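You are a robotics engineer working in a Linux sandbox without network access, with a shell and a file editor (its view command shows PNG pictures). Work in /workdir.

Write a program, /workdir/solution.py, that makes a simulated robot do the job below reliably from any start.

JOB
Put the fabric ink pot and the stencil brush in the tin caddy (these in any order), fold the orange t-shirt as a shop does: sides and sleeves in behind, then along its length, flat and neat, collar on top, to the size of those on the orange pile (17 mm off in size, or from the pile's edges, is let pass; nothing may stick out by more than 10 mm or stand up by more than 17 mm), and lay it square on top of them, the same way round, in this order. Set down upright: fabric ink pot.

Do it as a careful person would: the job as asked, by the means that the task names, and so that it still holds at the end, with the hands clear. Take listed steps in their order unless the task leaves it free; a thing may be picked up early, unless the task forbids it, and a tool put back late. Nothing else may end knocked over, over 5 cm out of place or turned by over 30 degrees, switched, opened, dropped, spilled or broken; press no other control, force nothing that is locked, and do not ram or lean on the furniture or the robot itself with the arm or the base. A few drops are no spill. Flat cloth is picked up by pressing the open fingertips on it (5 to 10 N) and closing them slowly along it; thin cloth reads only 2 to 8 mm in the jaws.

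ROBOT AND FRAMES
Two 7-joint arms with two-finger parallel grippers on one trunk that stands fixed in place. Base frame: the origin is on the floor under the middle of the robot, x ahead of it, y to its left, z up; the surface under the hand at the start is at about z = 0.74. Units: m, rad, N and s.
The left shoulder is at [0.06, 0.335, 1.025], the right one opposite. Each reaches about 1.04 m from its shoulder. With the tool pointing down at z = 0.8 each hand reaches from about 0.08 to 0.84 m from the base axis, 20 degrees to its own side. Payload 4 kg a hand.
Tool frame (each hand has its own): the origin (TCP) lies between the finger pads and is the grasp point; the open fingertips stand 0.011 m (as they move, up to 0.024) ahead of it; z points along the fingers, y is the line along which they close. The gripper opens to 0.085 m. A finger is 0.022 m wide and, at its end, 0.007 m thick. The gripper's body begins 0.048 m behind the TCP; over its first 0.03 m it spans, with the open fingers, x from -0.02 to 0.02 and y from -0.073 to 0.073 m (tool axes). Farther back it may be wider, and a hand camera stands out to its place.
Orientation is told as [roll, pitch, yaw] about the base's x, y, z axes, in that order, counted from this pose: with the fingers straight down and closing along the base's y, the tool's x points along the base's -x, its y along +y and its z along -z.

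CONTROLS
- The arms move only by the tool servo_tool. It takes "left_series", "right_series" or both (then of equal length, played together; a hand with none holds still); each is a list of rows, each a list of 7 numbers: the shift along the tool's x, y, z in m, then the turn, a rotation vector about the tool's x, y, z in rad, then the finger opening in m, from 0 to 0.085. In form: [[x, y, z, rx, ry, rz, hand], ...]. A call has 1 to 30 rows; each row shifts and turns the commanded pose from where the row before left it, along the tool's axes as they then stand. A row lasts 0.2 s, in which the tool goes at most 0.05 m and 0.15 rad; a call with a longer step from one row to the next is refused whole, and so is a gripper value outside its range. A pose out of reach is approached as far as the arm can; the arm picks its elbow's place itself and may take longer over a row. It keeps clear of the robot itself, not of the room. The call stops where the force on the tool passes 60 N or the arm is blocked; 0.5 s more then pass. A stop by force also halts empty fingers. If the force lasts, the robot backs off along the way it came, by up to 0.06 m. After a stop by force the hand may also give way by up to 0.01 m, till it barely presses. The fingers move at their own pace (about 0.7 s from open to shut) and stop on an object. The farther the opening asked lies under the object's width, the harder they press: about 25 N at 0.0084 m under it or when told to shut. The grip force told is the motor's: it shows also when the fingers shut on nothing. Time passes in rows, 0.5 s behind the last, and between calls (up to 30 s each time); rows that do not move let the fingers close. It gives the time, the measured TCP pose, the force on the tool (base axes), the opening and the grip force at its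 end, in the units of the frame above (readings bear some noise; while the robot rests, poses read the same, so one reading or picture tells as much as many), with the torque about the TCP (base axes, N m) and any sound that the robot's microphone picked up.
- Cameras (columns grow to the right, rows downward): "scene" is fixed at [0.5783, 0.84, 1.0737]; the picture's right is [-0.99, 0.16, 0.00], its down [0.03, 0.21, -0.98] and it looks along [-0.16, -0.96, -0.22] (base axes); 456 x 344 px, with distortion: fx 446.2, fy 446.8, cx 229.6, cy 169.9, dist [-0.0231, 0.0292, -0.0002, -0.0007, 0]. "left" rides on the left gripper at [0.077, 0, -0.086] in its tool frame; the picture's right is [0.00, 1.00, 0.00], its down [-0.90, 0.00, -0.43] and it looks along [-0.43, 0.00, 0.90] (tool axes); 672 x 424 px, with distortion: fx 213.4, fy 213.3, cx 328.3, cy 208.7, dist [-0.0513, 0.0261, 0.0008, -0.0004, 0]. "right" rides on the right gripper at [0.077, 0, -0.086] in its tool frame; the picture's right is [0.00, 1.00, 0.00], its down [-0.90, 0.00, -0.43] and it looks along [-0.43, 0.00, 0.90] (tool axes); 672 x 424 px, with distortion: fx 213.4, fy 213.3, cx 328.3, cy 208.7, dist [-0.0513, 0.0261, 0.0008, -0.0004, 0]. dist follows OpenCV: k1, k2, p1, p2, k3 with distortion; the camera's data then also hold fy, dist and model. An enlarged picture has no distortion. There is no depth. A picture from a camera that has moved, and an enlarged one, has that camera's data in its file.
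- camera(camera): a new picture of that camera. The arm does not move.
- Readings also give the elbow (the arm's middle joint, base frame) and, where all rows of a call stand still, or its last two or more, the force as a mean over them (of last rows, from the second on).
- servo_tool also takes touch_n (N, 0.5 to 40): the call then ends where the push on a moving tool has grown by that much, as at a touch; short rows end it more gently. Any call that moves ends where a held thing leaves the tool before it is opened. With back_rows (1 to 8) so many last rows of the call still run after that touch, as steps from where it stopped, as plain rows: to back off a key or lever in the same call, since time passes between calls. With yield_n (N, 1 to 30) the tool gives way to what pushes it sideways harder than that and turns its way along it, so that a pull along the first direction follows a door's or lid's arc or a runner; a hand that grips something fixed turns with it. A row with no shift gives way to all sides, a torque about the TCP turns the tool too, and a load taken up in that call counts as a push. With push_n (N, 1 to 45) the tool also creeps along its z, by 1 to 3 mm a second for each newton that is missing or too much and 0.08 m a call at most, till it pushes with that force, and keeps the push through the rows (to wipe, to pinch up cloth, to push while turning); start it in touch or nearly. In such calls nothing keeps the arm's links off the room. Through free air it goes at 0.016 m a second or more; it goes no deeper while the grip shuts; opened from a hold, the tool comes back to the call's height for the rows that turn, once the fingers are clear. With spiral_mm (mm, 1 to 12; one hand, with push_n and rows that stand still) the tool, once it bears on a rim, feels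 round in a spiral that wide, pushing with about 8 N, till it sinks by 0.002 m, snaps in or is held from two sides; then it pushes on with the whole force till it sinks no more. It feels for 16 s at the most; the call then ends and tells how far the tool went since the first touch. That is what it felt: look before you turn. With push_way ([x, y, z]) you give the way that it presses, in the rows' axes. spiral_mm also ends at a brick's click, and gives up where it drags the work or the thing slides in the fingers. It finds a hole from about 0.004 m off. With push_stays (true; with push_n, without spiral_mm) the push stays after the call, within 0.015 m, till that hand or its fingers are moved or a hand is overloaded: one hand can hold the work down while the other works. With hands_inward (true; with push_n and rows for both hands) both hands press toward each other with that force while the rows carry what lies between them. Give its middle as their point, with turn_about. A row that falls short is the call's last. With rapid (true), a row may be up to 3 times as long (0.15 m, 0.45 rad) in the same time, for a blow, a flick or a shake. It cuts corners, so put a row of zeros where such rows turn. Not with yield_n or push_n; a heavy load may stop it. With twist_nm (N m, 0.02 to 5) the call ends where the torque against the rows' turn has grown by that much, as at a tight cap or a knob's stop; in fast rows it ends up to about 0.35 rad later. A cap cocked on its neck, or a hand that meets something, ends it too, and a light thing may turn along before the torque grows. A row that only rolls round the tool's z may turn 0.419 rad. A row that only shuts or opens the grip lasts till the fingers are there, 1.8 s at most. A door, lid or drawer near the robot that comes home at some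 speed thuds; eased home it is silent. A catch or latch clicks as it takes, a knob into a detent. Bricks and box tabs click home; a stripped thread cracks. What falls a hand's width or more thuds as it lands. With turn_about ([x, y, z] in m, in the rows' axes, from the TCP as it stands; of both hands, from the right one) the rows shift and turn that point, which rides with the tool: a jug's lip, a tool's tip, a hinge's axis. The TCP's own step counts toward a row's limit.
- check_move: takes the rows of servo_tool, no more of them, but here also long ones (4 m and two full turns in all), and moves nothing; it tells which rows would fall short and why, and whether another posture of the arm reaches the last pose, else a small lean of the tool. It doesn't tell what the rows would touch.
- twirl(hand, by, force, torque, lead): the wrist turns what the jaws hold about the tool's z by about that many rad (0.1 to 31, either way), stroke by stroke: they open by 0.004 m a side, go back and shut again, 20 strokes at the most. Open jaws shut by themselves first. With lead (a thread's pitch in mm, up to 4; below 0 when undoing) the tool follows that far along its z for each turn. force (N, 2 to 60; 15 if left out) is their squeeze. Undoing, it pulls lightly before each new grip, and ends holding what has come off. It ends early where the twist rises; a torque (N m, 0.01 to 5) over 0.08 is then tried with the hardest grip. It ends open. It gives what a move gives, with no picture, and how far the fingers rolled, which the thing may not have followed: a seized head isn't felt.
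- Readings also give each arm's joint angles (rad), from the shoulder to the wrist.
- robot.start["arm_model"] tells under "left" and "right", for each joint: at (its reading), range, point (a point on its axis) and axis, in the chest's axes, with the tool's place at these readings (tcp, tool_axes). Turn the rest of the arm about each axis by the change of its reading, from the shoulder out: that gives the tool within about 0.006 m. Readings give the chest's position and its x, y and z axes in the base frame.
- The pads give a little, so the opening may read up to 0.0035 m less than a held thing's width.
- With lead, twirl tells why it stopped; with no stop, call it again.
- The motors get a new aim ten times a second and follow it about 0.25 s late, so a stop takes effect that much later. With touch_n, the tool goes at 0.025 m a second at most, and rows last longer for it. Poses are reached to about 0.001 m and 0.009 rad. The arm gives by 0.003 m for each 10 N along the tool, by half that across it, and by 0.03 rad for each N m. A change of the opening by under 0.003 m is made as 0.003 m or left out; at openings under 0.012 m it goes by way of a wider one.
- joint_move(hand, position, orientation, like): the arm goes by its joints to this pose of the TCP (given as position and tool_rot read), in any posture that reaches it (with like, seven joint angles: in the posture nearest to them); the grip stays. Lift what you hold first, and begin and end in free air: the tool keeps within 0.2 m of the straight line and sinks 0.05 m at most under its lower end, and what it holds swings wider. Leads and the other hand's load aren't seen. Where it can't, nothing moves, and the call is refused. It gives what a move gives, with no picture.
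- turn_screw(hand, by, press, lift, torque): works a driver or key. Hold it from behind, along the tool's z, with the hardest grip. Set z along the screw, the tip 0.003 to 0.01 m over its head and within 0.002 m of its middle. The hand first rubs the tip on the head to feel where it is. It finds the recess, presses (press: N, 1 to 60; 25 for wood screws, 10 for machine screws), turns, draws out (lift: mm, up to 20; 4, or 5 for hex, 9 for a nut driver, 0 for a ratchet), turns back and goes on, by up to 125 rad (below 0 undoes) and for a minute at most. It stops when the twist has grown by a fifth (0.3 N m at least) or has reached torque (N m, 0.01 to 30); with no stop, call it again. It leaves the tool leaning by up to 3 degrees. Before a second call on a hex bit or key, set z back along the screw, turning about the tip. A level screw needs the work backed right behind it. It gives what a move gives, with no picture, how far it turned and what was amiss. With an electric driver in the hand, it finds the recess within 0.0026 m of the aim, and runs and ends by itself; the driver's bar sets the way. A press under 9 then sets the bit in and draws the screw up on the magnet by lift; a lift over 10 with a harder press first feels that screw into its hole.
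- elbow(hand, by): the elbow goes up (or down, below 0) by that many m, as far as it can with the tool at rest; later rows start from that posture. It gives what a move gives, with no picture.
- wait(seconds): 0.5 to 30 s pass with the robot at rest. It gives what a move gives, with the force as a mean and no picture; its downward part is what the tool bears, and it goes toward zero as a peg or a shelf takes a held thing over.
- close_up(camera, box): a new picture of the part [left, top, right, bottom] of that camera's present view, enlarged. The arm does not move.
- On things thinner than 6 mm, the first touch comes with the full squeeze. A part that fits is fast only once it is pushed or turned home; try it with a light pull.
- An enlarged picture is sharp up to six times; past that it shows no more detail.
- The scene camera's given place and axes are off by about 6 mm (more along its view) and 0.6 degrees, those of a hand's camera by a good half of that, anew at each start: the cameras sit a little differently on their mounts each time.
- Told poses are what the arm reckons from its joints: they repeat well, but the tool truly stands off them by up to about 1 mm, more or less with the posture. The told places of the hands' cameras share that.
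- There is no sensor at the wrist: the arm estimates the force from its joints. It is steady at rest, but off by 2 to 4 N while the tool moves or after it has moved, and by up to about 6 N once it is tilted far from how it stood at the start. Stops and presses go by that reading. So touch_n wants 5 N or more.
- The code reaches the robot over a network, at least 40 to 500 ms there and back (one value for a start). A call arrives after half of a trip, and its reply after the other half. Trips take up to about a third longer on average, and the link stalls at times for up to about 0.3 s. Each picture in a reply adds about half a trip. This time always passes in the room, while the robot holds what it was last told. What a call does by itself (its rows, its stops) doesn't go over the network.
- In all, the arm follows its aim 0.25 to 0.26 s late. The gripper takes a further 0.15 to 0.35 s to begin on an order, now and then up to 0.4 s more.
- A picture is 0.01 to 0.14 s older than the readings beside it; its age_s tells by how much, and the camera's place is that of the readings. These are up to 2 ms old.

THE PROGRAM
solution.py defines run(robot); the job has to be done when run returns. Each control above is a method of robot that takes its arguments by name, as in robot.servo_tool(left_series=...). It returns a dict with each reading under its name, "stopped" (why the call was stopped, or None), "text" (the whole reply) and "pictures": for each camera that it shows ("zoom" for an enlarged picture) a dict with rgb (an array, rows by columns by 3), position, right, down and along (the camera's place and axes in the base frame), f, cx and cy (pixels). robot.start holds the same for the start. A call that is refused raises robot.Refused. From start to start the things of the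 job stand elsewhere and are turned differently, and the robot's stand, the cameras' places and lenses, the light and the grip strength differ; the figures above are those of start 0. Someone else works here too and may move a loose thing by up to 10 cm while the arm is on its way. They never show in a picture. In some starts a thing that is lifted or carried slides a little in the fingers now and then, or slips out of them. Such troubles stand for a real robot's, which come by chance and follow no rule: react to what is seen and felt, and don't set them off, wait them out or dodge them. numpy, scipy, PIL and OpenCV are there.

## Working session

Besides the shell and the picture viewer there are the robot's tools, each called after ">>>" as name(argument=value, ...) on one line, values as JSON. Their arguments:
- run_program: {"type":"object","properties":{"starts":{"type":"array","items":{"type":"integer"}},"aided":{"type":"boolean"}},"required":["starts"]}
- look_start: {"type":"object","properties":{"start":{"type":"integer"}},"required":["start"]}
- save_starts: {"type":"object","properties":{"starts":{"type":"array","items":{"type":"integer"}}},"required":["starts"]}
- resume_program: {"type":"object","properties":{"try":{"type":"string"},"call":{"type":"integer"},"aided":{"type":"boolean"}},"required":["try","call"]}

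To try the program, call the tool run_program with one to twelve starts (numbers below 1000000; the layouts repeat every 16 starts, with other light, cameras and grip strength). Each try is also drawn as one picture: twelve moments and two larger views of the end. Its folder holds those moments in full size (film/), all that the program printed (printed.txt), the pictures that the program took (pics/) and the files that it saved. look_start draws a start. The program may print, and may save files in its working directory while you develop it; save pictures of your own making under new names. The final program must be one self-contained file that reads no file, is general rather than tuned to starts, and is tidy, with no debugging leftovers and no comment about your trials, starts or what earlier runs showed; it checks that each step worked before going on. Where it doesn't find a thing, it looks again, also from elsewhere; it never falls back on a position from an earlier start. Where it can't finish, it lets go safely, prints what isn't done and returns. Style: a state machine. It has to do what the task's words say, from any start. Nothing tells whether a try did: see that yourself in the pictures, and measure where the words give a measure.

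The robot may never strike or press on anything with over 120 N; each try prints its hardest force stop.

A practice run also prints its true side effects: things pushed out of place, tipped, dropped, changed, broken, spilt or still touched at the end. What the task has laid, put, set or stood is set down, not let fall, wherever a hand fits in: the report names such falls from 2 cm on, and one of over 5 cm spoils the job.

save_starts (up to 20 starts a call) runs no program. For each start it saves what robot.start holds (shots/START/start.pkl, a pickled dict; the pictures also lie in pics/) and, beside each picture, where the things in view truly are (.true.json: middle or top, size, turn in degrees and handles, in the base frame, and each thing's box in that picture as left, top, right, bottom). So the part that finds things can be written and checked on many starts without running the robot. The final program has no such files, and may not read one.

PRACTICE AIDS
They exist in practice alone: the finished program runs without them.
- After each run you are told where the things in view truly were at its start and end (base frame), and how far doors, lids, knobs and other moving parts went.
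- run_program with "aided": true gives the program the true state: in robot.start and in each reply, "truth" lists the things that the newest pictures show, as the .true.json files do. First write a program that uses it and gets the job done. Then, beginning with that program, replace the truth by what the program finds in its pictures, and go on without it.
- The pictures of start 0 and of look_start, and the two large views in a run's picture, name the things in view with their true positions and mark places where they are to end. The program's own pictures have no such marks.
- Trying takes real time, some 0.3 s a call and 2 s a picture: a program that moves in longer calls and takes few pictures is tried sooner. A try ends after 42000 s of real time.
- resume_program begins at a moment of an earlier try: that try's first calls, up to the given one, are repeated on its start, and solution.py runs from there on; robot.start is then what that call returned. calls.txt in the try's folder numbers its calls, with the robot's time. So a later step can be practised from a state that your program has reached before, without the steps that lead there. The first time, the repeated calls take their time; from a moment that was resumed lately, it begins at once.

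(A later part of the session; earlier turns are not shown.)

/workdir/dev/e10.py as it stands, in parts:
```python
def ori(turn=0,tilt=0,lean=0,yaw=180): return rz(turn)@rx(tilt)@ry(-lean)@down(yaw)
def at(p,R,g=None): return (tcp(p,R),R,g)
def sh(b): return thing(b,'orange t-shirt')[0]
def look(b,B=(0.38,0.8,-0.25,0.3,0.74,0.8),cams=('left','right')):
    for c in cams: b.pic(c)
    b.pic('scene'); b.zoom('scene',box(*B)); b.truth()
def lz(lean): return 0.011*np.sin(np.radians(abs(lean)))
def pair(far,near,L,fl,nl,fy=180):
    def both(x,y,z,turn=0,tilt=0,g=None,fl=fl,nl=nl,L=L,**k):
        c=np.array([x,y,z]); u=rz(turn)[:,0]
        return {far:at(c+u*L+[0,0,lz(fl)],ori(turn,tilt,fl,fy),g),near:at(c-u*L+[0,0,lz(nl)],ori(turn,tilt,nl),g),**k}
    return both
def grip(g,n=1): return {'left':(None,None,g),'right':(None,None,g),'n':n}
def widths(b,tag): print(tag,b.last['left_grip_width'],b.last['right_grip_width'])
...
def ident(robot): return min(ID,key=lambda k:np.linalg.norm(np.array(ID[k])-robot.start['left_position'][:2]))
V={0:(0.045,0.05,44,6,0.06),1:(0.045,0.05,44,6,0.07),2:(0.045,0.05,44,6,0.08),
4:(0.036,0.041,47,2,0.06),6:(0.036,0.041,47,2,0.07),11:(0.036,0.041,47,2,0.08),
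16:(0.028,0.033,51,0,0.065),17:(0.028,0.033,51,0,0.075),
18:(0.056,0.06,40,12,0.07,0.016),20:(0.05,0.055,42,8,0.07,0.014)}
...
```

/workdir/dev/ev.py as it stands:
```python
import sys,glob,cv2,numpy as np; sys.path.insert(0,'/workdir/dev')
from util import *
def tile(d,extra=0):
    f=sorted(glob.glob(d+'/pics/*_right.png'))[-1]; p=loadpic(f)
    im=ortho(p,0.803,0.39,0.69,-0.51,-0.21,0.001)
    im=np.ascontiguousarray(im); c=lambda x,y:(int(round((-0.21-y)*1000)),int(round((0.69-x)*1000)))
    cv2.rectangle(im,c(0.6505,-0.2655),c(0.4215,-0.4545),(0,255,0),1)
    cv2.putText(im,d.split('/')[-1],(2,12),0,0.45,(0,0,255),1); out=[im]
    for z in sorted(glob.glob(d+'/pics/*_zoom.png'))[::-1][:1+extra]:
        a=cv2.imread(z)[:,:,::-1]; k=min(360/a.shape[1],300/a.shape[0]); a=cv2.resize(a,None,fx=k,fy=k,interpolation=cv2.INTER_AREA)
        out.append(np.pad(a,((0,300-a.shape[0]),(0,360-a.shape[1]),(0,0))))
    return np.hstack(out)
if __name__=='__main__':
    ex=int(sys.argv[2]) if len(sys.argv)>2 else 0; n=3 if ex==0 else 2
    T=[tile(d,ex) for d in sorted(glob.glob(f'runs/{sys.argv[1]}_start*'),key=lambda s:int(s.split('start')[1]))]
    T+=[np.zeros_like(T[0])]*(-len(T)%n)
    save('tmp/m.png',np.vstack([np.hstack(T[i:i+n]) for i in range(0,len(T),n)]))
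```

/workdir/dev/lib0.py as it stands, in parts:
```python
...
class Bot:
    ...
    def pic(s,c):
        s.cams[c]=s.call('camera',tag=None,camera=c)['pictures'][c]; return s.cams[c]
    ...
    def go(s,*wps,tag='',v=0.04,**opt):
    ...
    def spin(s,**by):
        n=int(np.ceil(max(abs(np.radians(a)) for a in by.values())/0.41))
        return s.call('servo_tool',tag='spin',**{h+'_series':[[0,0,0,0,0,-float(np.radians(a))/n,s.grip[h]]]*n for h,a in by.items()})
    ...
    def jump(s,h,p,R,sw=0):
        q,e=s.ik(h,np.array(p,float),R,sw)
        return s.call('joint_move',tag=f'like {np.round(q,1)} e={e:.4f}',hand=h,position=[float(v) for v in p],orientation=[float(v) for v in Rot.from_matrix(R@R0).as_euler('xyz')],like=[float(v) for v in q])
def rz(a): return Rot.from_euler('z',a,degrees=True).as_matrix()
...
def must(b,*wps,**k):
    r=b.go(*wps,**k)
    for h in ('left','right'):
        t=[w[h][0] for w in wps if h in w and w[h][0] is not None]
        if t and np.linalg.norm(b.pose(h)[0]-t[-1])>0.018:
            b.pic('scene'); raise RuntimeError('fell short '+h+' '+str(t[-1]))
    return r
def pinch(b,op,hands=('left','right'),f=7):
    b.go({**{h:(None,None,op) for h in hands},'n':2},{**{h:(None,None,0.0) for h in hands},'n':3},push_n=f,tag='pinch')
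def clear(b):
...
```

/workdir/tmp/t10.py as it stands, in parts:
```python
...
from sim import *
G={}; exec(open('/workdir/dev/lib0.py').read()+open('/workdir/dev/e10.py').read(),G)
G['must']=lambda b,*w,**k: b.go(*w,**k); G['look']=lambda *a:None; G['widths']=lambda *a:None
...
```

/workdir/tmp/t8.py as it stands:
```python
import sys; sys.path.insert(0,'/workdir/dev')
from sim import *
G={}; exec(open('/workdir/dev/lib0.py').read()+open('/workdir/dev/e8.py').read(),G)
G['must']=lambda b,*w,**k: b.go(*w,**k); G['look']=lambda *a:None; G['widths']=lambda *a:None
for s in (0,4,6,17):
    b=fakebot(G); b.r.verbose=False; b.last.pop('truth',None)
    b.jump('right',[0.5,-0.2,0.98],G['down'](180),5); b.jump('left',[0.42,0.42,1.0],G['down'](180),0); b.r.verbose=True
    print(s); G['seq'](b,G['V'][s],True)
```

>>> run_program(starts=[0,1,2,4,6,11,16,17,18,20], aided=true)

```text
start 0: the program ran to its end; ended at 143 s after 41 calls; force stops 0; side effects: none; picture: runs/012_start0/film.png
truly, at the start (base frame, m): fabric ink pot middle [0.51, -0.214, 0.766], turned -98.0 degrees; tin caddy top [0.735, -0.365, 0.743], turned -90.0 degrees; stencil brush middle [0.545, 0.254, 0.787], turned -113.0 degrees; orange t-shirt middle [0.646, -0.005, 0.742], its own corners (two of the hem, then the upper outer ends) [[0.415, 0.161, 0.742], [0.415, -0.172, 0.742], [0.761, -0.258, 0.743], [0.761, 0.247, 0.743]], the middle of its top edge [0.849, -0.005, 0.742], 100% lying open; folded orange t-shirt middle [0.536, -0.36, 0.771], turned -89.0 degrees; folded orange t-shirt middle [0.535, -0.368, 0.75], turned -91.0 degrees; tin caddy middle [0.735, -0.365, 0.755], turned -90.0 degrees
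truly, at the end (base frame, m): fabric ink pot middle [0.745, -0.321, 0.77], turned 172.0 degrees; tin caddy top [0.735, -0.362, 0.743], turned -90.0 degrees; stencil brush middle [0.744, -0.4, 0.791], turned -164.0 degrees; orange t-shirt middle [0.521, -0.365, 0.794], its own corners (two of the hem, then the upper outer ends) [[0.629, -0.298, 0.787], [0.601, -0.391, 0.799], [0.566, -0.316, 0.796], [0.573, -0.363, 0.791]], the middle of its top edge [0.635, -0.382, 0.783], 28% lying open; folded orange t-shirt middle [0.536, -0.36, 0.771], turned -89.0 degrees; folded orange t-shirt middle [0.535, -0.368, 0.75], turned -91.0 degrees; tin caddy middle [0.735, -0.362, 0.755], turned -90.0 degrees; checked napkin middle [0.607, 0.469, 0.76], its own corners [[0.706, 0.527, 0.741], [0.653, 0.406, 0.741], [0.652, 0.416, 0.756], [0.493, 0.545, 0.741]], 28% lying open
0 (0.045, 0.05, 44, 6, 0.06)
p1 0.0047 0.005
p2 0.005 0.0047
strip 0.526 [0.498 0.552] 0.531
p3 0.0065 0.0079
hang 0.005 0.0072
[[0.632, -0.285, 0.8], [0.431, -0.283, 0.806], [0.418, -0.448, 0.801], [0.626, -0.461, 0.79]] 0.818

start 1: the program ran to its end; ended at 141 s after 41 calls; force stops 0; side effects: none; picture: runs/012_start1/film.png
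truly, at the start (base frame, m): fabric ink pot middle [0.573, -0.209, 0.766], turned -89.0 degrees; tin caddy top [0.735, -0.365, 0.743], turned -90.0 degrees; stencil brush middle [0.595, 0.273, 0.787], turned -57.0 degrees; orange t-shirt middle [0.646, -0.005, 0.742], its own corners (two of the hem, then the upper outer ends) [[0.415, 0.161, 0.742], [0.415, -0.172, 0.742], [0.761, -0.258, 0.743], [0.761, 0.247, 0.743]], the middle of its top edge [0.849, -0.005, 0.742], 100% lying open; folded orange t-shirt middle [0.536, -0.36, 0.771], turned -89.0 degrees; folded orange t-shirt middle [0.535, -0.368, 0.75], turned -91.0 degrees; checked napkin middle [0.607, 0.469, 0.76], its own corners [[0.706, 0.527, 0.741], [0.653, 0.406, 0.741], [0.652, 0.416, 0.756], [0.493, 0.545, 0.741]], 28% lying open; tin caddy middle [0.735, -0.365, 0.755], turned -90.0 degrees
truly, at the end (base frame, m): fabric ink pot middle [0.743, -0.323, 0.77], turned -176.0 degrees; tin caddy top [0.735, -0.363, 0.743], turned -90.0 degrees; stencil brush middle [0.747, -0.4, 0.791], turned -108.0 degrees; orange t-shirt middle [0.513, -0.358, 0.796], its own corners (two of the hem, then the upper outer ends) [[0.606, -0.268, 0.786], [0.602, -0.416, 0.799], [0.569, -0.313, 0.799], [0.554, -0.362, 0.788]], the middle of its top edge [0.627, -0.377, 0.783], 29% lying open; folded orange t-shirt middle [0.536, -0.36, 0.771], turned -89.0 degrees; folded orange t-shirt middle [0.535, -0.368, 0.75], turned -91.0 degrees; tin caddy middle [0.735, -0.363, 0.755], turned -90.0 degrees; checked napkin middle [0.607, 0.469, 0.76], its own corners [[0.706, 0.527, 0.741], [0.653, 0.406, 0.741], [0.652, 0.416, 0.756], [0.493, 0.545, 0.741]], 28% lying open
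1 (0.045, 0.05, 44, 6, 0.07)
p1 0.0041 0.0037
p2 0.0041 0.0044
strip 0.519 [0.485 0.544] 0.525
p3 0.0065 0.0071
hang 0.0054 0.0068
[[0.623, -0.281, 0.8], [0.427, -0.276, 0.806], [0.412, -0.43, 0.803], [0.613, -0.464, 0.797]] 0.824

start 2: the program ran to its end; ended at 143 s after 41 calls; force stops 0; side effects: none; picture: runs/012_start2/film.png
truly, at the start (base frame, m): fabric ink pot middle [0.564, -0.206, 0.766], turned -87.0 degrees; tin caddy top [0.735, -0.365, 0.743], turned -90.0 degrees; stencil brush middle [0.5, 0.181, 0.787], turned -96.0 degrees; orange t-shirt middle [0.646, -0.005, 0.742], its own corners (two of the hem, then the upper outer ends) [[0.415, 0.162, 0.742], [0.415, -0.171, 0.742], [0.761, -0.257, 0.743], [0.761, 0.247, 0.743]], the middle of its top edge [0.849, -0.005, 0.742], 100% lying open; folded orange t-shirt middle [0.536, -0.36, 0.771], turned -89.0 degrees; folded orange t-shirt middle [0.535, -0.368, 0.75], turned -91.0 degrees; tin caddy middle [0.735, -0.365, 0.755], turned -90.0 degrees
truly, at the end (base frame, m): fabric ink pot middle [0.744, -0.324, 0.77], turned -177.0 degrees; tin caddy top [0.735, -0.364, 0.743], turned -90.0 degrees; stencil brush middle [0.743, -0.402, 0.791], turned -146.0 degrees; orange t-shirt middle [0.516, -0.352, 0.795], its own corners (two of the hem, then the upper outer ends) [[0.611, -0.279, 0.787], [0.608, -0.396, 0.794], [0.58, -0.318, 0.797], [0.556, -0.378, 0.787]], the middle of its top edge [0.629, -0.339, 0.783], 28% lying open; folded orange t-shirt middle [0.536, -0.36, 0.771], turned -89.0 degrees; folded orange t-shirt middle [0.535, -0.368, 0.75], turned -91.0 degrees; tin caddy middle [0.735, -0.364, 0.755], turned -90.0 degrees; checked napkin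 middle [0.607, 0.469, 0.76], its own corners [[0.706, 0.527, 0.741], [0.652, 0.406, 0.741], [0.652, 0.416, 0.756], [0.493, 0.545, 0.741]], 28% lying open
2 (0.045, 0.05, 44, 6, 0.08)
p1 0.0036 0.0056
p2 0.0044 0.0053
strip 0.524 [0.483 0.542] 0.514
p3 0.008 0.0071
hang 0.0068 0.0068
[[0.618, -0.452, 0.789], [0.605, -0.256, 0.801], [0.417, -0.278, 0.803], [0.415, -0.434, 0.802]] 0.824

start 4: the program ran to its end; ended at 144 s after 41 calls; force stops 0; side effects: none; picture: runs/012_start4/film.png
truly, at the start (base frame, m): fabric ink pot middle [0.505, -0.214, 0.766], turned -80.0 degrees; tin caddy top [0.735, -0.365, 0.743], turned -90.0 degrees; stencil brush middle [0.465, 0.197, 0.787], turned -119.0 degrees; orange t-shirt middle [0.646, -0.005, 0.742], its own corners (two of the hem, then the upper outer ends) [[0.415, 0.161, 0.742], [0.415, -0.172, 0.742], [0.761, -0.258, 0.743], [0.761, 0.247, 0.743]], the middle of its top edge [0.849, -0.005, 0.742], 100% lying open; folded orange t-shirt middle [0.536, -0.36, 0.771], turned -89.0 degrees; folded orange t-shirt middle [0.535, -0.368, 0.75], turned -91.0 degrees; tin caddy middle [0.735, -0.365, 0.755], turned -90.0 degrees
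truly, at the end (base frame, m): fabric ink pot middle [0.745, -0.322, 0.77], turned -171.0 degrees; tin caddy top [0.735, -0.362, 0.743], turned -90.0 degrees; stencil brush middle [0.745, -0.4, 0.791], turned -169.0 degrees; orange t-shirt middle [0.521, -0.367, 0.795], its own corners (two of the hem, then the upper outer ends) [[0.63, -0.307, 0.788], [0.616, -0.442, 0.79], [0.561, -0.319, 0.795], [0.578, -0.372, 0.789]], the middle of its top edge [0.63, -0.383, 0.783], 28% lying open; folded orange t-shirt middle [0.536, -0.36, 0.771], turned -89.0 degrees; folded orange t-shirt middle [0.535, -0.368, 0.75], turned -91.0 degrees; tin caddy middle [0.735, -0.362, 0.755], turned -90.0 degrees; checked napkin middle [0.607, 0.469, 0.76], its own corners [[0.706, 0.527, 0.741], [0.653, 0.406, 0.741], [0.652, 0.416, 0.756], [0.493, 0.545, 0.741]], 28% lying open
4 (0.036, 0.041, 47, 2, 0.06)
p1 0.0044 0.0035
p2 0.0053 0.0035
strip 0.525 [0.489 0.566] 0.532
p3 0.0068 0.0073
hang 0.0048 0.0068
[[0.633, -0.287, 0.803], [0.433, -0.281, 0.81], [0.418, -0.445, 0.794], [0.617, -0.468, 0.798]] 0.819

start 6: the program ran to its end; ended at 152 s after 41 calls; force stops 0; side effects: none; picture: runs/012_start6/film.png
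truly, at the start (base frame, m): fabric ink pot middle [0.48, -0.205, 0.766], turned -82.0 degrees; tin caddy top [0.735, -0.365, 0.743], turned -90.0 degrees; stencil brush middle [0.587, 0.258, 0.787], turned -116.0 degrees; orange t-shirt middle [0.646, -0.005, 0.742], its own corners (two of the hem, then the upper outer ends) [[0.415, 0.162, 0.742], [0.415, -0.171, 0.742], [0.761, -0.257, 0.743], [0.761, 0.247, 0.743]], the middle of its top edge [0.849, -0.005, 0.742], 100% lying open; folded orange t-shirt middle [0.536, -0.36, 0.771], turned -89.0 degrees; folded orange t-shirt middle [0.535, -0.368, 0.75], turned -91.0 degrees; tin caddy middle [0.735, -0.365, 0.755], turned -90.0 degrees; checked napkin middle [0.607, 0.469, 0.76], its own corners [[0.706, 0.527, 0.741], [0.652, 0.406, 0.741], [0.652, 0.416, 0.756], [0.493, 0.545, 0.741]], 28% lying open
truly, at the end (base frame, m): fabric ink pot middle [0.745, -0.323, 0.77], turned -172.0 degrees; tin caddy top [0.735, -0.363, 0.743], turned -90.0 degrees; stencil brush middle [0.747, -0.399, 0.791], turned -166.0 degrees; orange t-shirt middle [0.519, -0.361, 0.795], its own corners (two of the hem, then the upper outer ends) [[0.603, -0.314, 0.81], [0.606, -0.406, 0.79], [0.581, -0.321, 0.806], [0.575, -0.39, 0.788]], the middle of its top edge [0.629, -0.365, 0.783], 27% lying open; folded orange t-shirt middle [0.536, -0.36, 0.771], turned -89.0 degrees; folded orange t-shirt middle [0.535, -0.368, 0.75], turned -91.0 degrees; tin caddy middle [0.735, -0.363, 0.755], turned -90.0 degrees; checked napkin middle [0.607, 0.469, 0.76], its own corners [[0.706, 0.527, 0.741], [0.652, 0.406, 0.741], [0.652, 0.416, 0.756], [0.493, 0.545, 0.741]], 28% lying open
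6 (0.036, 0.041, 47, 2, 0.07)
p1 0.0044 0.0048
p2 0.0048 0.0048
strip 0.523 [0.483 0.547] 0.525
p3 0.0056 0.0076
hang 0.0056 0.0068
[[0.628, -0.288, 0.801], [0.425, -0.281, 0.808], [0.413, -0.437, 0.796], [0.609, -0.469, 0.78]] 0.825

start 11: the program ran to its end; ended at 135 s after 41 calls; force stops 0; side effects: none; picture: runs/012_start11/film.png
truly, at the start (base frame, m): fabric ink pot middle [0.54, -0.206, 0.766], turned -71.0 degrees; tin caddy top [0.735, -0.365, 0.743], turned -90.0 degrees; stencil brush middle [0.565, 0.238, 0.787], turned -105.0 degrees; orange t-shirt middle [0.646, -0.005, 0.742], its own corners (two of the hem, then the upper outer ends) [[0.415, 0.161, 0.742], [0.415, -0.172, 0.742], [0.761, -0.258, 0.743], [0.761, 0.247, 0.743]], the middle of its top edge [0.849, -0.005, 0.742], 100% lying open; folded orange t-shirt middle [0.536, -0.36, 0.771], turned -89.0 degrees; folded orange t-shirt middle [0.535, -0.368, 0.75], turned -91.0 degrees; tin caddy middle [0.735, -0.365, 0.755], turned -90.0 degrees; checked napkin middle [0.607, 0.469, 0.76], its own corners [[0.706, 0.527, 0.741], [0.653, 0.406, 0.741], [0.652, 0.416, 0.756], [0.493, 0.545, 0.741]], 28% lying open
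truly, at the end (base frame, m): fabric ink pot middle [0.745, -0.324, 0.77], turned -162.0 degrees; tin caddy top [0.735, -0.364, 0.743], turned -90.0 degrees; stencil brush middle [0.748, -0.401, 0.791], turned -154.0 degrees; orange t-shirt middle [0.512, -0.359, 0.796], its own corners (two of the hem, then the upper outer ends) [[0.605, -0.269, 0.791], [0.61, -0.427, 0.788], [0.554, -0.306, 0.802], [0.55, -0.368, 0.794]], the middle of its top edge [0.627, -0.375, 0.783], 29% lying open; folded orange t-shirt middle [0.536, -0.36, 0.771], turned -89.0 degrees; folded orange t-shirt middle [0.535, -0.368, 0.75], turned -91.0 degrees; tin caddy middle [0.735, -0.364, 0.755], turned -90.0 degrees; checked napkin middle [0.607, 0.469, 0.76], its own corners [[0.706, 0.527, 0.741], [0.653, 0.406, 0.741], [0.652, 0.416, 0.756], [0.493, 0.545, 0.741]], 28% lying open
11 (0.036, 0.041, 47, 2, 0.08)
p1 0.0044 0.0036
p2 0.0048 0.0048
strip 0.52 [0.484 0.544] 0.527
p3 0.0072 0.0072
hang 0.0064 0.0068
[[0.615, -0.455, 0.802], [0.6, -0.259, 0.789], [0.414, -0.283, 0.808], [0.423, -0.447, 0.793]] 0.823

start 16: the program ran to its end; ended at 135 s after 41 calls; force stops 0; side effects: none; picture: runs/012_start16/film.png
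truly, at the start (base frame, m): fabric ink pot middle [0.51, -0.214, 0.766], turned -98.0 degrees; tin caddy top [0.735, -0.365, 0.743], turned -90.0 degrees; stencil brush middle [0.545, 0.254, 0.787], turned -113.0 degrees; orange t-shirt middle [0.646, -0.005, 0.742], its own corners (two of the hem, then the upper outer ends) [[0.415, 0.162, 0.742], [0.415, -0.171, 0.742], [0.761, -0.257, 0.743], [0.761, 0.247, 0.743]], the middle of its top edge [0.849, -0.005, 0.742], 100% lying open; folded orange t-shirt middle [0.536, -0.36, 0.771], turned -89.0 degrees; folded orange t-shirt middle [0.535, -0.368, 0.75], turned -91.0 degrees; checked napkin middle [0.607, 0.469, 0.76], its own corners [[0.706, 0.527, 0.741], [0.652, 0.406, 0.741], [0.652, 0.416, 0.756], [0.493, 0.545, 0.741]], 28% lying open; tin caddy middle [0.735, -0.365, 0.755], turned -90.0 degrees
truly, at the end (base frame, m): fabric ink pot middle [0.747, -0.326, 0.77], turned 171.0 degrees; tin caddy top [0.735, -0.365, 0.743], turned -90.0 degrees; stencil brush middle [0.749, -0.399, 0.791], turned -163.0 degrees; orange t-shirt middle [0.518, -0.359, 0.795], its own corners (two of the hem, then the upper outer ends) [[0.623, -0.274, 0.791], [0.617, -0.415, 0.787], [0.564, -0.315, 0.793], [0.559, -0.377, 0.789]], the middle of its top edge [0.63, -0.375, 0.783], 29% lying open; folded orange t-shirt middle [0.536, -0.36, 0.771], turned -89.0 degrees; folded orange t-shirt middle [0.535, -0.368, 0.75], turned -91.0 degrees; tin caddy middle [0.735, -0.365, 0.755], turned -90.0 degrees; checked napkin middle [0.607, 0.469, 0.76], its own corners [[0.706, 0.527, 0.741], [0.652, 0.406, 0.741], [0.652, 0.416, 0.756], [0.493, 0.545, 0.741]], 28% lying open
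16 (0.028, 0.033, 51, 0, 0.065)
p1 0.0043 0.0048
p2 0.0043 0.0043
strip 0.525 [0.485 0.549] 0.529
p3 0.0052 0.0071
hang 0.0048 0.0069
[[0.624, -0.268, 0.805], [0.424, -0.28, 0.802], [0.417, -0.445, 0.794], [0.614, -0.466, 0.796]] 0.821

start 17: the program ran to its end; ended at 143 s after 41 calls; force stops 0; side effects: none; picture: runs/012_start17/film.png
truly, at the start (base frame, m): fabric ink pot middle [0.573, -0.209, 0.766], turned -89.0 degrees; tin caddy top [0.735, -0.365, 0.743], turned -90.0 degrees; stencil brush middle [0.595, 0.273, 0.787], turned -57.0 degrees; orange t-shirt middle [0.646, -0.005, 0.742], its own corners (two of the hem, then the upper outer ends) [[0.415, 0.162, 0.742], [0.415, -0.171, 0.742], [0.761, -0.257, 0.743], [0.761, 0.247, 0.743]], the middle of its top edge [0.849, -0.005, 0.742], 100% lying open; folded orange t-shirt middle [0.536, -0.36, 0.771], turned -89.0 degrees; folded orange t-shirt middle [0.535, -0.368, 0.75], turned -91.0 degrees; tin caddy middle [0.735, -0.365, 0.755], turned -90.0 degrees; checked napkin middle [0.607, 0.469, 0.76], its own corners [[0.706, 0.527, 0.741], [0.652, 0.406, 0.741], [0.652, 0.416, 0.756], [0.493, 0.545, 0.741]], 28% lying open
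truly, at the end (base frame, m): fabric ink pot middle [0.746, -0.324, 0.77], turned -179.0 degrees; tin caddy top [0.735, -0.364, 0.743], turned -90.0 degrees; stencil brush middle [0.743, -0.399, 0.791], turned -107.0 degrees; orange t-shirt middle [0.513, -0.36, 0.794], its own corners (two of the hem, then the upper outer ends) [[0.612, -0.267, 0.789], [0.597, -0.398, 0.801], [0.563, -0.322, 0.797], [0.555, -0.382, 0.787]], the middle of its top edge [0.623, -0.366, 0.783], 29% lying open; folded orange t-shirt middle [0.536, -0.36, 0.771], turned -89.0 degrees; folded orange t-shirt middle [0.535, -0.368, 0.75], turned -91.0 degrees; tin caddy middle [0.735, -0.364, 0.755], turned -90.0 degrees; checked napkin middle [0.607, 0.469, 0.76], its own corners [[0.706, 0.527, 0.741], [0.652, 0.406, 0.741], [0.652, 0.416, 0.756], [0.493, 0.545, 0.741]], 28% lying open
17 (0.028, 0.033, 51, 0, 0.075)
p1 0.0044 0.0048
p2 0.0048 0.0048
strip 0.525 [0.49  0.549] 0.527
p3 0.0072 0.0076
hang 0.0064 0.0068
[[0.615, -0.462, 0.795], [0.608, -0.257, 0.795], [0.415, -0.276, 0.807], [0.414, -0.449, 0.792]] 0.819

start 18: the program ran to its end; ended at 130 s after 41 calls; force stops 0; side effects: none; picture: runs/012_start18/film.png
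truly, at the start (base frame, m): fabric ink pot middle [0.564, -0.206, 0.766], turned -87.0 degrees; tin caddy top [0.735, -0.365, 0.743], turned -90.0 degrees; stencil brush middle [0.5, 0.181, 0.787], turned -96.0 degrees; orange t-shirt middle [0.646, -0.005, 0.742], its own corners (two of the hem, then the upper outer ends) [[0.415, 0.161, 0.742], [0.415, -0.172, 0.742], [0.761, -0.258, 0.743], [0.761, 0.247, 0.743]], the middle of its top edge [0.849, -0.005, 0.742], 100% lying open; folded orange t-shirt middle [0.536, -0.36, 0.771], turned -89.0 degrees; folded orange t-shirt middle [0.535, -0.368, 0.75], turned -91.0 degrees; tin caddy middle [0.735, -0.365, 0.755], turned -90.0 degrees
truly, at the end (base frame, m): fabric ink pot middle [0.745, -0.324, 0.77], turned -177.0 degrees; tin caddy top [0.735, -0.364, 0.743], turned -90.0 degrees; stencil brush middle [0.747, -0.399, 0.791], turned -146.0 degrees; orange t-shirt middle [0.519, -0.357, 0.795], its own corners (two of the hem, then the upper outer ends) [[0.624, -0.309, 0.787], [0.612, -0.397, 0.798], [0.56, -0.302, 0.796], [0.57, -0.375, 0.793]], the middle of its top edge [0.628, -0.363, 0.783], 27% lying open; folded orange t-shirt middle [0.536, -0.36, 0.771], turned -89.0 degrees; folded orange t-shirt middle [0.535, -0.368, 0.75], turned -91.0 degrees; tin caddy middle [0.735, -0.364, 0.755], turned -90.0 degrees; checked napkin middle [0.607, 0.469, 0.76], its own corners [[0.706, 0.527, 0.741], [0.653, 0.406, 0.741], [0.652, 0.416, 0.756], [0.493, 0.545, 0.741]], 28% lying open
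18 (0.056, 0.06, 40, 12, 0.07, 0.016)
p1 0.0048 0.0036
p2 0.0036 0.0041
strip 0.529 [0.488 0.567] 0.532
p3 0.0068 0.0095
hang 0.0053 0.0083
[[0.621, -0.448, 0.79], [0.614, -0.263, 0.79], [0.426, -0.272, 0.808], [0.417, -0.444, 0.798]] 0.816

start 20: the program ran to its end; ended at 151 s after 41 calls; force stops 0; side effects: none; picture: runs/012_start20/film.png
truly, at the start (base frame, m): fabric ink pot middle [0.506, -0.214, 0.766], turned -80.0 degrees; tin caddy top [0.735, -0.365, 0.743], turned -90.0 degrees; stencil brush middle [0.465, 0.197, 0.787], turned -119.0 degrees; orange t-shirt middle [0.646, -0.005, 0.742], its own corners (two of the hem, then the upper outer ends) [[0.415, 0.162, 0.742], [0.415, -0.171, 0.742], [0.761, -0.257, 0.743], [0.761, 0.247, 0.743]], the middle of its top edge [0.849, -0.005, 0.742], 100% lying open; folded orange t-shirt middle [0.536, -0.36, 0.771], turned -89.0 degrees; folded orange t-shirt middle [0.535, -0.368, 0.75], turned -91.0 degrees; tin caddy middle [0.735, -0.365, 0.755], turned -90.0 degrees; checked napkin middle [0.607, 0.469, 0.76], its own corners [[0.706, 0.527, 0.741], [0.652, 0.406, 0.741], [0.652, 0.416, 0.756], [0.493, 0.545, 0.741]], 28% lying open
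truly, at the end (base frame, m): fabric ink pot middle [0.745, -0.326, 0.77], turned -171.0 degrees; tin caddy top [0.735, -0.365, 0.743], turned -90.0 degrees; stencil brush middle [0.745, -0.4, 0.791], turned -170.0 degrees; orange t-shirt middle [0.52, -0.357, 0.796], its own corners (two of the hem, then the upper outer ends) [[0.609, -0.313, 0.789], [0.606, -0.389, 0.804], [0.573, -0.318, 0.804], [0.581, -0.369, 0.793]], the middle of its top edge [0.629, -0.37, 0.783], 28% lying open; folded orange t-shirt middle [0.536, -0.36, 0.771], turned -89.0 degrees; folded orange t-shirt middle [0.535, -0.368, 0.75], turned -91.0 degrees; tin caddy middle [0.735, -0.365, 0.755], turned -90.0 degrees; checked napkin middle [0.607, 0.469, 0.76], its own corners [[0.706, 0.527, 0.741], [0.652, 0.406, 0.741], [0.652, 0.416, 0.756], [0.493, 0.545, 0.741]], 28% lying open
20 (0.05, 0.055, 42, 8, 0.07, 0.014)
p1 0.0043 0.004
p2 0.0043 0.004
strip 0.523 [0.489 0.547] 0.527
p3 0.0069 0.0073
hang 0.0063 0.0063
[[0.622, -0.457, 0.798], [0.607, -0.254, 0.789], [0.428, -0.276, 0.804], [0.426, -0.449, 0.805]] 0.824
```

```bash
cd /workdir; python3 dev/ev.py 012
```

```text
(no output)
```

View /workdir/tmp/m.png

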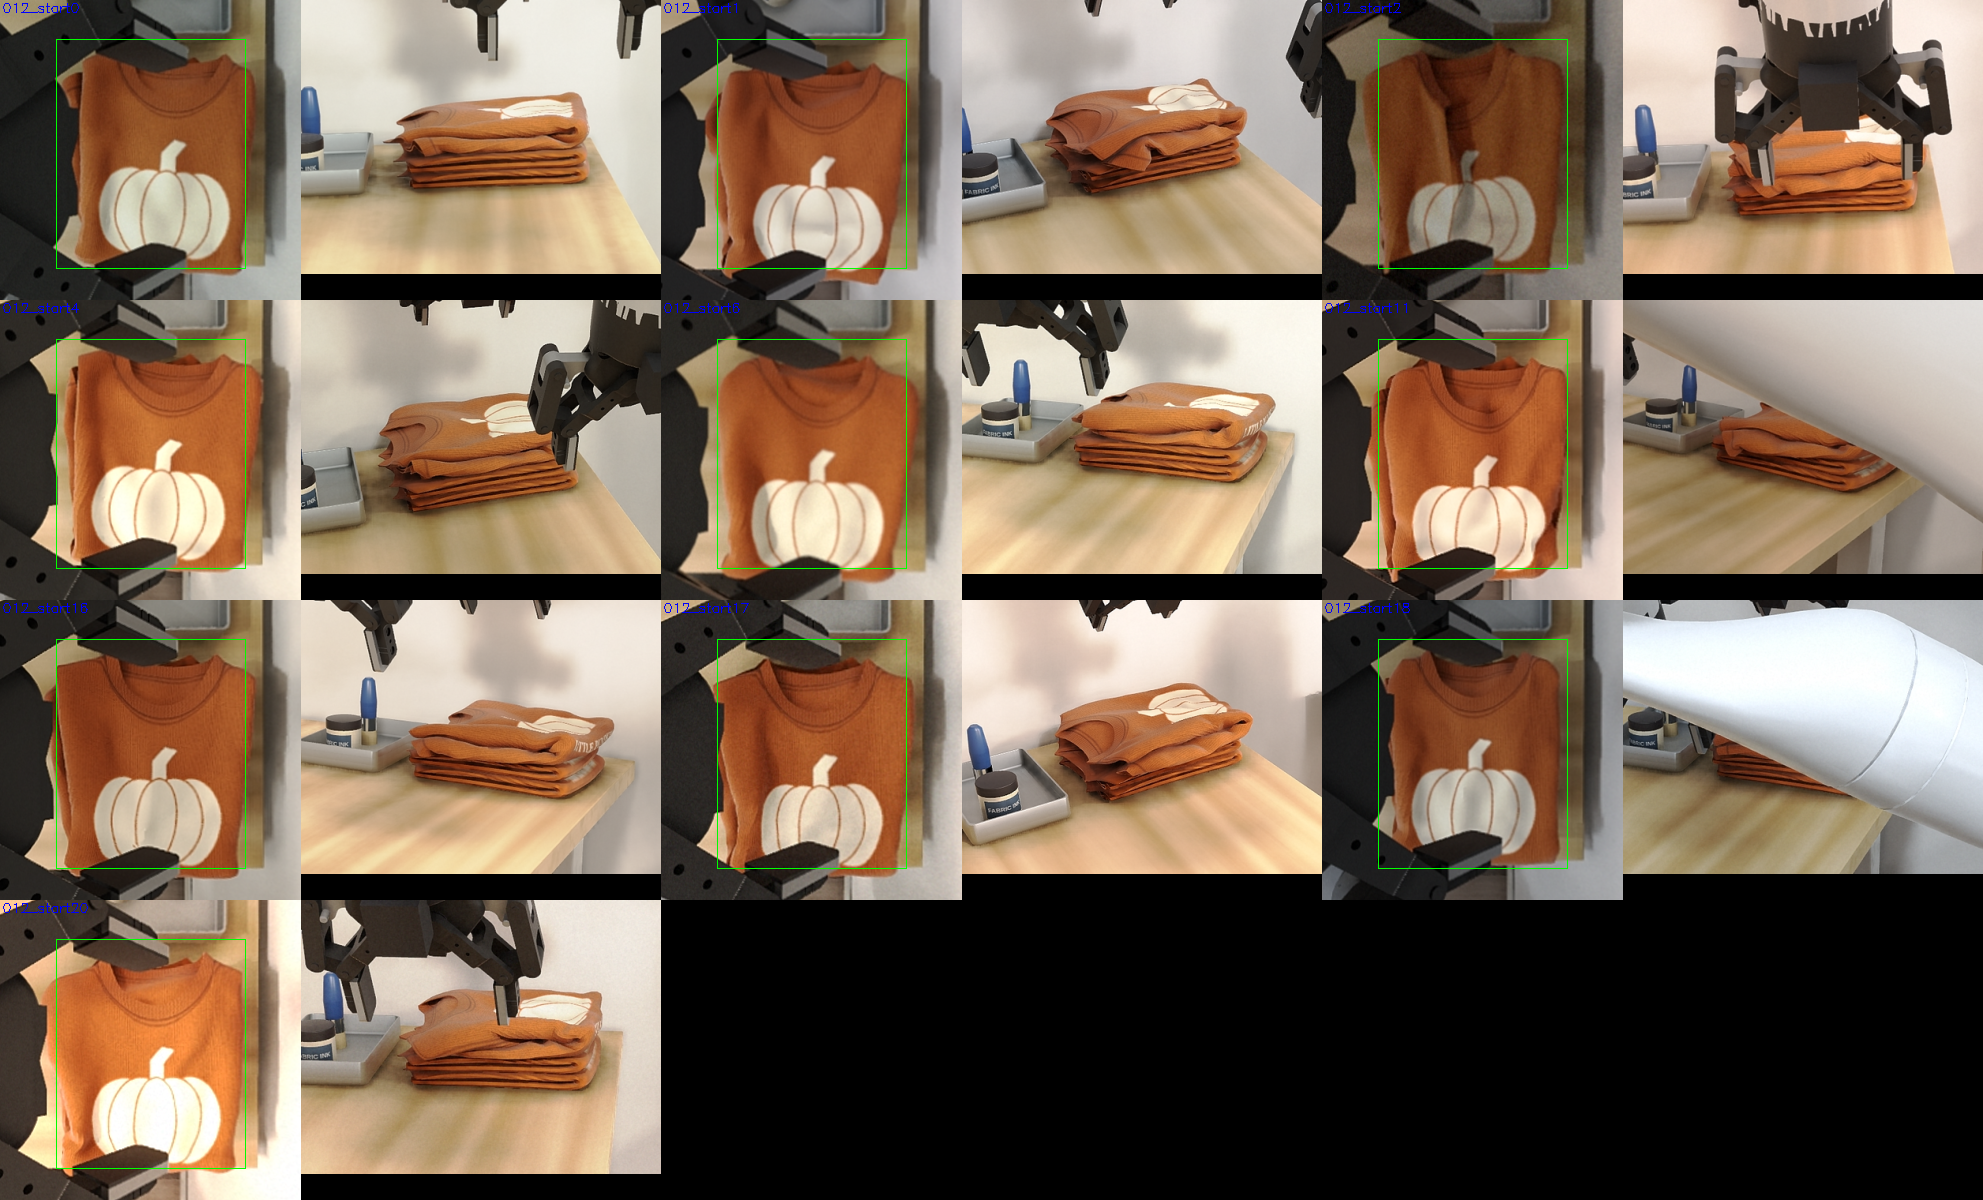

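```bash
cd /workdir
python3 - <<'E'
s=open('dev/e10.py').read()
head=s[:s.index('def s1(')]
ids=s[s.index('ID={'):s.index('V={0')]
body='''
def topview(b,y,x=0.53):
    L=ori(90,0,0,0); R=ori(90,0,0)
    return {'left':(np.array([x,y+0.06,1.10])-L@[0.077,0,-0.086],L,0.085),'right':(np.array([x,y-0.06,1.10])-R@[0.077,0,-0.086],R,0.085)}
def s1(b,yc,wh,ws,op=0.04):
    yf=-0.005+(wh+ws)/2; t0=np.degrees((ws-wh)/0.38); P=pair('left','right',0.19,25,10,0)
    w=P(0.63,yf,0.85,t0,g=op)
    b.jump('left',*w['left'][:2],30); b.jump('right',*w['right'][:2],-5)
    must(b,P(0.63,yf,0.85,t0,g=op),P(0.63,yf,0.747,t0,g=op,v=0.03),tag='approach')
    pinch(b,op); widths(b,'p1')
    must(b,P(0.62,0.03,0.88,12),P(0.61,0.015,0.94,28,-6,fl=22),P(0.60,0.0,1.0,45,-12,fl=20),P(0.60,yc/4,1.05,60,-21,fl=18,nl=8),P(0.60,yc/2,1.10,75,-30,fl=15,nl=5),P(0.68,yc,1.115,90,-40,fl=10,nl=0),P(0.79,yc,1.10,90,-40,fl=10,nl=0),v=0.03,tag='lift')
    k=dict(fl=10,nl=0); T=90+t0
    must(b,P(0.77,yc,1.085,T,-40,**k),P(0.48,yc,0.795,T,-18,**k),P(0.44,yc,0.757,T,-10,**k),v=0.028,tag='lay')
    b.go(grip(0.022),P(0.43,yc,0.81,T,-10,v=0.02,**k),P(0.53,yc,1.02,90,0,0.085,fl=0,nl=0,L=0.15),tag='release')
    look(b,(0.38,0.8,yc-0.25,yc+0.25,0.74,0.8))
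def s2(b,yc,xh,xs,op=0.04):
    P=pair('left','right',0.19,0,0,0); xf=(xh+xs)/2; T=90-np.degrees((xs-xh)/0.38)
    must(b,P(xf,yc,0.83,T,g=op),P(xf,yc,0.747,T,g=op,v=0.03),tag='approach')
    pinch(b,op); widths(b,'p2')
    must(b,P(xf-0.05,yc,0.85,T),P(xf-0.13,yc,0.90,T),P(xf-0.18,yc,0.905,T),P(xf-0.165,yc,0.89,T),P(xf-0.04,yc,0.785,T,10),P(xf-0.005,yc,0.757,T,12),v=0.023,tag='lay')
    b.go(grip(0.022),P(xf+0.005,yc,0.81,T,12,v=0.02),P(0.53,yc,1.02,90,0,0.085,L=0.15),tag='release')
    look(b,(0.38,0.7,yc-0.25,yc+0.25,0.74,0.8))
PILE=(0.38,0.7,-0.5,-0.22,0.74,0.85)
def mid(b,xc,ym,d,sq,op,l0,r0,dz,f=8):
    def P(x,y,z,turn=0,tilt=0,g=None,a=0,l=l0,r=r0,**k):
        c=np.array([x,y,z]); u=rz(turn)[:,0]
        return {'right':at(c+u*(d+0.004-a*sq)+[0,0,lz(r)],ori(turn,tilt,r),g),'left':at(c-u*(d-a*sq-0.011*np.cos(np.radians(l0)))+[0,0,lz(l)+a*dz],ori(turn,tilt,l),g),**k}
    w=P(xc,ym,0.85,g=op); b.spin(left=90,right=-90)
    b.jump('left',w['left'][0]+[0,0.14,0.03],w['left'][1],25); b.jump('right',w['right'][0]+[0,-0.14,0.03],w['right'][1],-15)
    must(b,P(xc,ym,0.85,g=op),P(xc,ym,0.751,g=op,v=0.03),tag='approach')
    pinch(b,op,f=f); widths(b,'p3')
    l1=48; r1=max(0,(d-sq-0.028)*500); H=dict(a=1,l=l1,r=r1); m=lambda a:dict(a=a,l=l0+(l1-l0)*min(1,a*1.5),r=r0+(r1-r0)*a)
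    must(b,P(xc,ym,0.86,-5,**m(0.2)),P(xc,ym,0.92,-20,2,**m(0.6)),P(xc,ym-0.01,0.975,-36,5,**H),P(xc+0.012,-0.06,1.01,-55,10,**H),P(xc+0.03,-0.11,1.03,-74,15,**H),P(xc+0.08,-0.22,1.035,-90,19,**H),P(0.68,-0.357,1.03,-90,19,**H),v=0.04,tag='lift'); widths(b,'hang')
    look(b,(0.55,0.78,-0.46,-0.26,0.76,1.04))
    E=dict(l=41,r=13)
    must(b,P(0.675,-0.36,1.0,-90,20,**H),P(0.61,-0.36,0.945,-90,19,a=0.8,l=46,r=r1+2),P(0.472,-0.36,0.825,-90,17,a=0.1,**E),P(0.447,-0.36,0.802,-90,15,**E),v=0.028,tag='lay')
    b.go(grip(0.03),P(0.424,-0.36,0.855,-90,15,v=0.02,**E),tag='release')
    b.pic('scene'); t=sh(b) if 'truth' in b.last else None
    if t: print(t['corners'],t['top_z'])
    Q=lambda z:P(0.455,-0.36,z,-90,10,a=-0.012/sq,l=41,r=21,g=0.02)
    must(b,Q(0.855),{**Q(0.805),'v':0.02},tag='pat'); b.go(grip(0.02,2),push_n=10,tag='press'); b.go(Q(0.86),tag='up')
    R=ori(-90,0,8)
    b.go({'left':at([0.5,0.12,0.95],ori(-90,0,25),0.085),'right':(np.array([0.536,-0.36,1.08])-R@[0.077,0,-0.086],R,0.085)},tag='away')
    look(b,PILE,('right',))
    if 'truth' in b.last: t=sh(b); print(t['corners'],t['top_z'])
def seq(b,var,fake=False):
    yc=-0.03; wh,ws=0.097,0.094
    s1(b,yc,wh,ws)
    if fake: xh=xs=0.525; yh=yc-0.215
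    else: t=sh(b); c=np.array(t['own_corners']); xh=c[:2,0].max()-0.1665; xs=t['neck'][0]; yh=c[:2,1].mean(); print('half',round(xh,3),xs,c[:2,0].min())
    s2(b,yh+0.215,xh+wh+0.003,xs+ws+0.003); xm=xs
    if not fake: t=sh(b); c=np.array(t['own_corners']); xm=np.mean(np.array(t['corners'])[:,0]); yh=c[:2,1].mean(); print('strip',np.array(t['corners'])[:,0],c[:2,0],t['neck'][0])
    mid(b,xm,yh+0.20,*var)
'''
tail='''V={0:(0.056,0.016,0.06,40,12,0),1:(0.056,0.016,0.06,40,12,0.005),2:(0.056,0.022,0.06,40,12,0),4:(0.056,0.022,0.06,40,12,0.005),
6:(0.056,0.016,0.06,32,2,0),11:(0.056,0.022,0.06,32,2,0.005),16:(0.062,0.028,0.06,37,12,0),17:(0.062,0.028,0.06,37,12,0.005),
18:(0.056,0.022,0.052,40,12,0.003),20:(0.05,0.016,0.056,36,2,0.003)}
def run(robot):
    b=Bot(robot); s=ident(robot); print(s,V[s])
    try: clear(b); seq(b,V[s])
    except RuntimeError as e: print(e)
'''
open('dev/e11.py','w').write(head+body+ids+tail)
E
sed 's/e8/e11/; s/for s in (0,4,6,17)/for s in (0,4,6,17,20)/' tmp/t8.py > tmp/t11.py; python3 tmp/t11.py | grep -v spin | cut -c1-150; cat dev/lib0.py dev/e11.py > solution.py
```

```text
0
  approach       t=70 armgrip=0.084 | l [ 0.6  1.  -0.7  1.9  1.8  1.1 -2.5] r [ 0.4  0.9 -0.3  1.5  0.6  0.7 -1. ]
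  pinch          t=71 armgrip=0.084 | l [ 0.6  1.  -0.7  1.9  1.8  1.1 -2.5] r [ 0.4  0.9 -0.3  1.5  0.6  0.7 -1. ]
  lift           t=77 step=0.476 | l [ 0.5  1.3 -1.5  0.4  1.   1.   0.9] r [-0.1  0.5 -0.   1.2  0.1  1.1 -1.6]
  lay            t=80 armgrip=0.081 grip=0.019 rq6=0.150 | l [ 0.4  1.1 -0.9  1.5  1.7  0.4 -0.5] r [ 0.2  0.4  0.3  2.3  0.5  0.1 -2. ]
  release        t=82 armgrip=0.083 rq6=0.150 | l [ 0.4  1.  -1.   1.5  1.6  0.4 -0.5] r [ 0.2  0.3  0.3  2.3  0.4  0.3 -1.9]
  pat            t=83 armgrip=0.075 | l [ 0.4  1.2 -1.   1.5  1.4  0.4 -0.3] r [ 0.3  0.5  0.4  2.2  0.6  0.4 -2.1]
  press          t=85 armgrip=0.075 | l [ 0.4  1.2 -1.   1.5  1.4  0.4 -0.3] r [ 0.3  0.5  0.4  2.2  0.6  0.4 -2.1]
  up             t=86 armgrip=0.075 | l [ 0.3  1.1 -1.1  1.4  1.3  0.5 -0.1] r [ 0.3  0.4  0.3  2.1  0.5  0.5 -2. ]
4
  approach       t=70 armgrip=0.084 | l [ 0.6  1.  -0.7  1.9  1.8  1.1 -2.5] r [ 0.4  0.9 -0.3  1.5  0.6  0.7 -1. ]
  pinch          t=71 armgrip=0.084 | l [ 0.6  1.  -0.7  1.9  1.8  1.1 -2.5] r [ 0.4  0.9 -0.3  1.5  0.6  0.7 -1. ]
  lift           t=77 grip=0.018 step=0.427 | l [ 0.5  1.3 -1.5  0.3  1.   1.   0.9] r [-0.1  0.5 -0.   1.2  0.1  1.1 -1.5]
  lay            t=80 armgrip=0.080 grip=0.018 rq6=0.149 | l [ 0.4  1.1 -0.9  1.5  1.7  0.4 -0.5] r [ 0.2  0.4  0.3  2.3  0.4  0.1 -1.9]
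  release        t=82 armgrip=0.083 rq6=0.149 | l [ 0.4  1.  -1.   1.5  1.6  0.5 -0.5] r [ 0.2  0.3  0.3  2.3  0.4  0.3 -1.9]
  pat            t=83 armgrip=0.077 | l [ 0.4  1.2 -1.   1.5  1.4  0.4 -0.3] r [ 0.3  0.5  0.4  2.2  0.5  0.4 -2.1]
  press          t=85 armgrip=0.077 | l [ 0.4  1.2 -1.   1.5  1.4  0.4 -0.3] r [ 0.3  0.5  0.4  2.2  0.5  0.4 -2.1]
  up             t=86 armgrip=0.077 | l [ 0.3  1.1 -1.1  1.4  1.3  0.5 -0.1] r [ 0.3  0.4  0.3  2.1  0.5  0.5 -2. ]
6
  lift           t=75 grip=0.020 step=0.501 | l [ 0.5  1.3 -1.5  0.4  1.   1.   0.9] r [-0.   0.5  0.1  1.2  0.   1.1 -1.5]
  lay            t=79 armgrip=0.080 grip=0.019 rq6=0.143 | l [ 0.4  1.1 -0.9  1.5  1.7  0.4 -0.5] r [ 0.2  0.5  0.4  2.3  0.3  0.1 -1.9]
  release        t=80 armgrip=0.083 rq6=0.143 | l [ 0.4  1.  -1.   1.5  1.5  0.4 -0.5] r [ 0.2  0.3  0.4  2.3  0.4  0.3 -1.8]
  pat            t=82 armgrip=0.074 | l [ 0.4  1.2 -1.   1.5  1.4  0.4 -0.2] r [ 0.4  0.5  0.5  2.2  0.4  0.3 -2. ]
  press          t=83 armgrip=0.074 | l [ 0.4  1.2 -1.   1.5  1.4  0.4 -0.2] r [ 0.4  0.5  0.5  2.2  0.4  0.3 -2. ]
  up             t=84 armgrip=0.074 | l [ 0.3  1.1 -1.1  1.4  1.3  0.5 -0.1] r [ 0.4  0.4  0.4  2.1  0.4  0.5 -2. ]
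17
  lift           t=76 grip=0.017 step=0.428 | l [ 0.5  1.3 -1.5  0.3  1.   1.   0.9] r [-0.1  0.5 -0.   1.2  0.   1.1 -1.5]
  lay            t=80 grip=0.018 rq6=0.144 | l [ 0.4  1.1 -0.9  1.5  1.7  0.4 -0.6] r [ 0.2  0.4  0.3  2.3  0.4  0.1 -1.9]
  release        t=81 rq6=0.144 | l [ 0.4  1.  -1.   1.6  1.6  0.4 -0.5] r [ 0.2  0.3  0.3  2.3  0.4  0.3 -1.9]
20
  lift           t=75 grip=0.016 step=0.444 | l [ 0.5  1.3 -1.5  0.3  1.   1.   0.9] r [-0.1  0.5  0.   1.2 -0.   1.1 -1.5]
  lay            t=79 armgrip=0.071 grip=0.014 rq6=0.147 | l [ 0.5  1.1 -0.9  1.5  1.7  0.4 -0.5] r [ 0.3  0.5  0.4  2.3  0.3  0.1 -1.9]
  release        t=81 armgrip=0.074 grip=0.016 rq6=0.147 | l [ 0.5  1.  -1.   1.5  1.5  0.5 -0.4] r [ 0.3  0.3  0.4  2.3  0.3  0.3 -1.8]
  pat            t=82 armgrip=0.067 | l [ 0.4  1.2 -1.   1.5  1.4  0.4 -0.2] r [ 0.4  0.5  0.5  2.2  0.4  0.3 -2. ]
  press          t=83 armgrip=0.067 | l [ 0.4  1.2 -1.   1.5  1.4  0.4 -0.2] r [ 0.4  0.5  0.5  2.2  0.4  0.3 -2. ]
  up             t=84 armgrip=0.067 | l [ 0.4  1.1 -1.1  1.4  1.3  0.5 -0.1] r [ 0.4  0.4  0.4  2.1  0.4  0.5 -2. ]
```

```bash
cd /workdir; sed -i 's/l=41,r=21,g=0.02/l=48,r=21,g=0.02/; s/P(0.68,-0.357,1.03,-90,19/P(0.68,-0.357,1.03,-90,24/; s/P(0.675,-0.36,1.0,-90,20/P(0.675,-0.36,1.0,-90,24/; s/E=dict(l=41,r=13)/E=dict(l=43,r=12)/' dev/e11.py; python3 tmp/t11.py | grep -v spin | cut -c1-130 | head -14; cat dev/lib0.py dev/e11.py > solution.py
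```

```text
0
  approach       t=70 armgrip=0.084 | l [ 0.6  1.  -0.7  1.9  1.8  1.1 -2.5] r [ 0.4  0.9 -0.3  1.5  0.6  0.7 -1. ]
  pinch          t=71 armgrip=0.084 | l [ 0.6  1.  -0.7  1.9  1.8  1.1 -2.5] r [ 0.4  0.9 -0.3  1.5  0.6  0.7 -1. ]
  lift           t=77 step=0.476 | l [ 0.4  1.2 -1.5  0.6  1.1  0.9  0.8] r [-0.1  0.4 -0.   1.4  0.1  0.9 -1.6]
  lay            t=80 grip=0.019 rq6=0.149 | l [ 0.4  1.1 -0.9  1.5  1.8  0.4 -0.6] r [ 0.2  0.4  0.3  2.3  0.4  0.1 -1.9]
  release        t=82 rq6=0.149 | l [ 0.4  1.  -1.   1.6  1.6  0.4 -0.5] r [ 0.1  0.3  0.2  2.3  0.4  0.3 -1.8]
4
  approach       t=70 armgrip=0.084 | l [ 0.6  1.  -0.7  1.9  1.8  1.1 -2.5] r [ 0.4  0.9 -0.3  1.5  0.6  0.7 -1. ]
  pinch          t=71 armgrip=0.084 | l [ 0.6  1.  -0.7  1.9  1.8  1.1 -2.5] r [ 0.4  0.9 -0.3  1.5  0.6  0.7 -1. ]
  lift           t=77 grip=0.018 step=0.427 | l [ 0.4  1.2 -1.5  0.5  1.1  0.9  0.8] r [-0.1  0.4 -0.1  1.4  0.   0.9 -1.5]
  lay            t=80 grip=0.018 rq6=0.148 | l [ 0.4  1.1 -0.9  1.5  1.8  0.4 -0.6] r [ 0.2  0.4  0.3  2.3  0.4  0.1 -1.9]
  release        t=82 rq6=0.148 | l [ 0.4  1.  -1.   1.6  1.6  0.4 -0.5] r [ 0.1  0.3  0.2  2.3  0.4  0.3 -1.8]
6
  lift           t=75 grip=0.020 step=0.501 | l [ 0.4  1.2 -1.5  0.6  1.1  0.9  0.8] r [-0.   0.4  0.1  1.4  0.   0.9 -1.5]
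```

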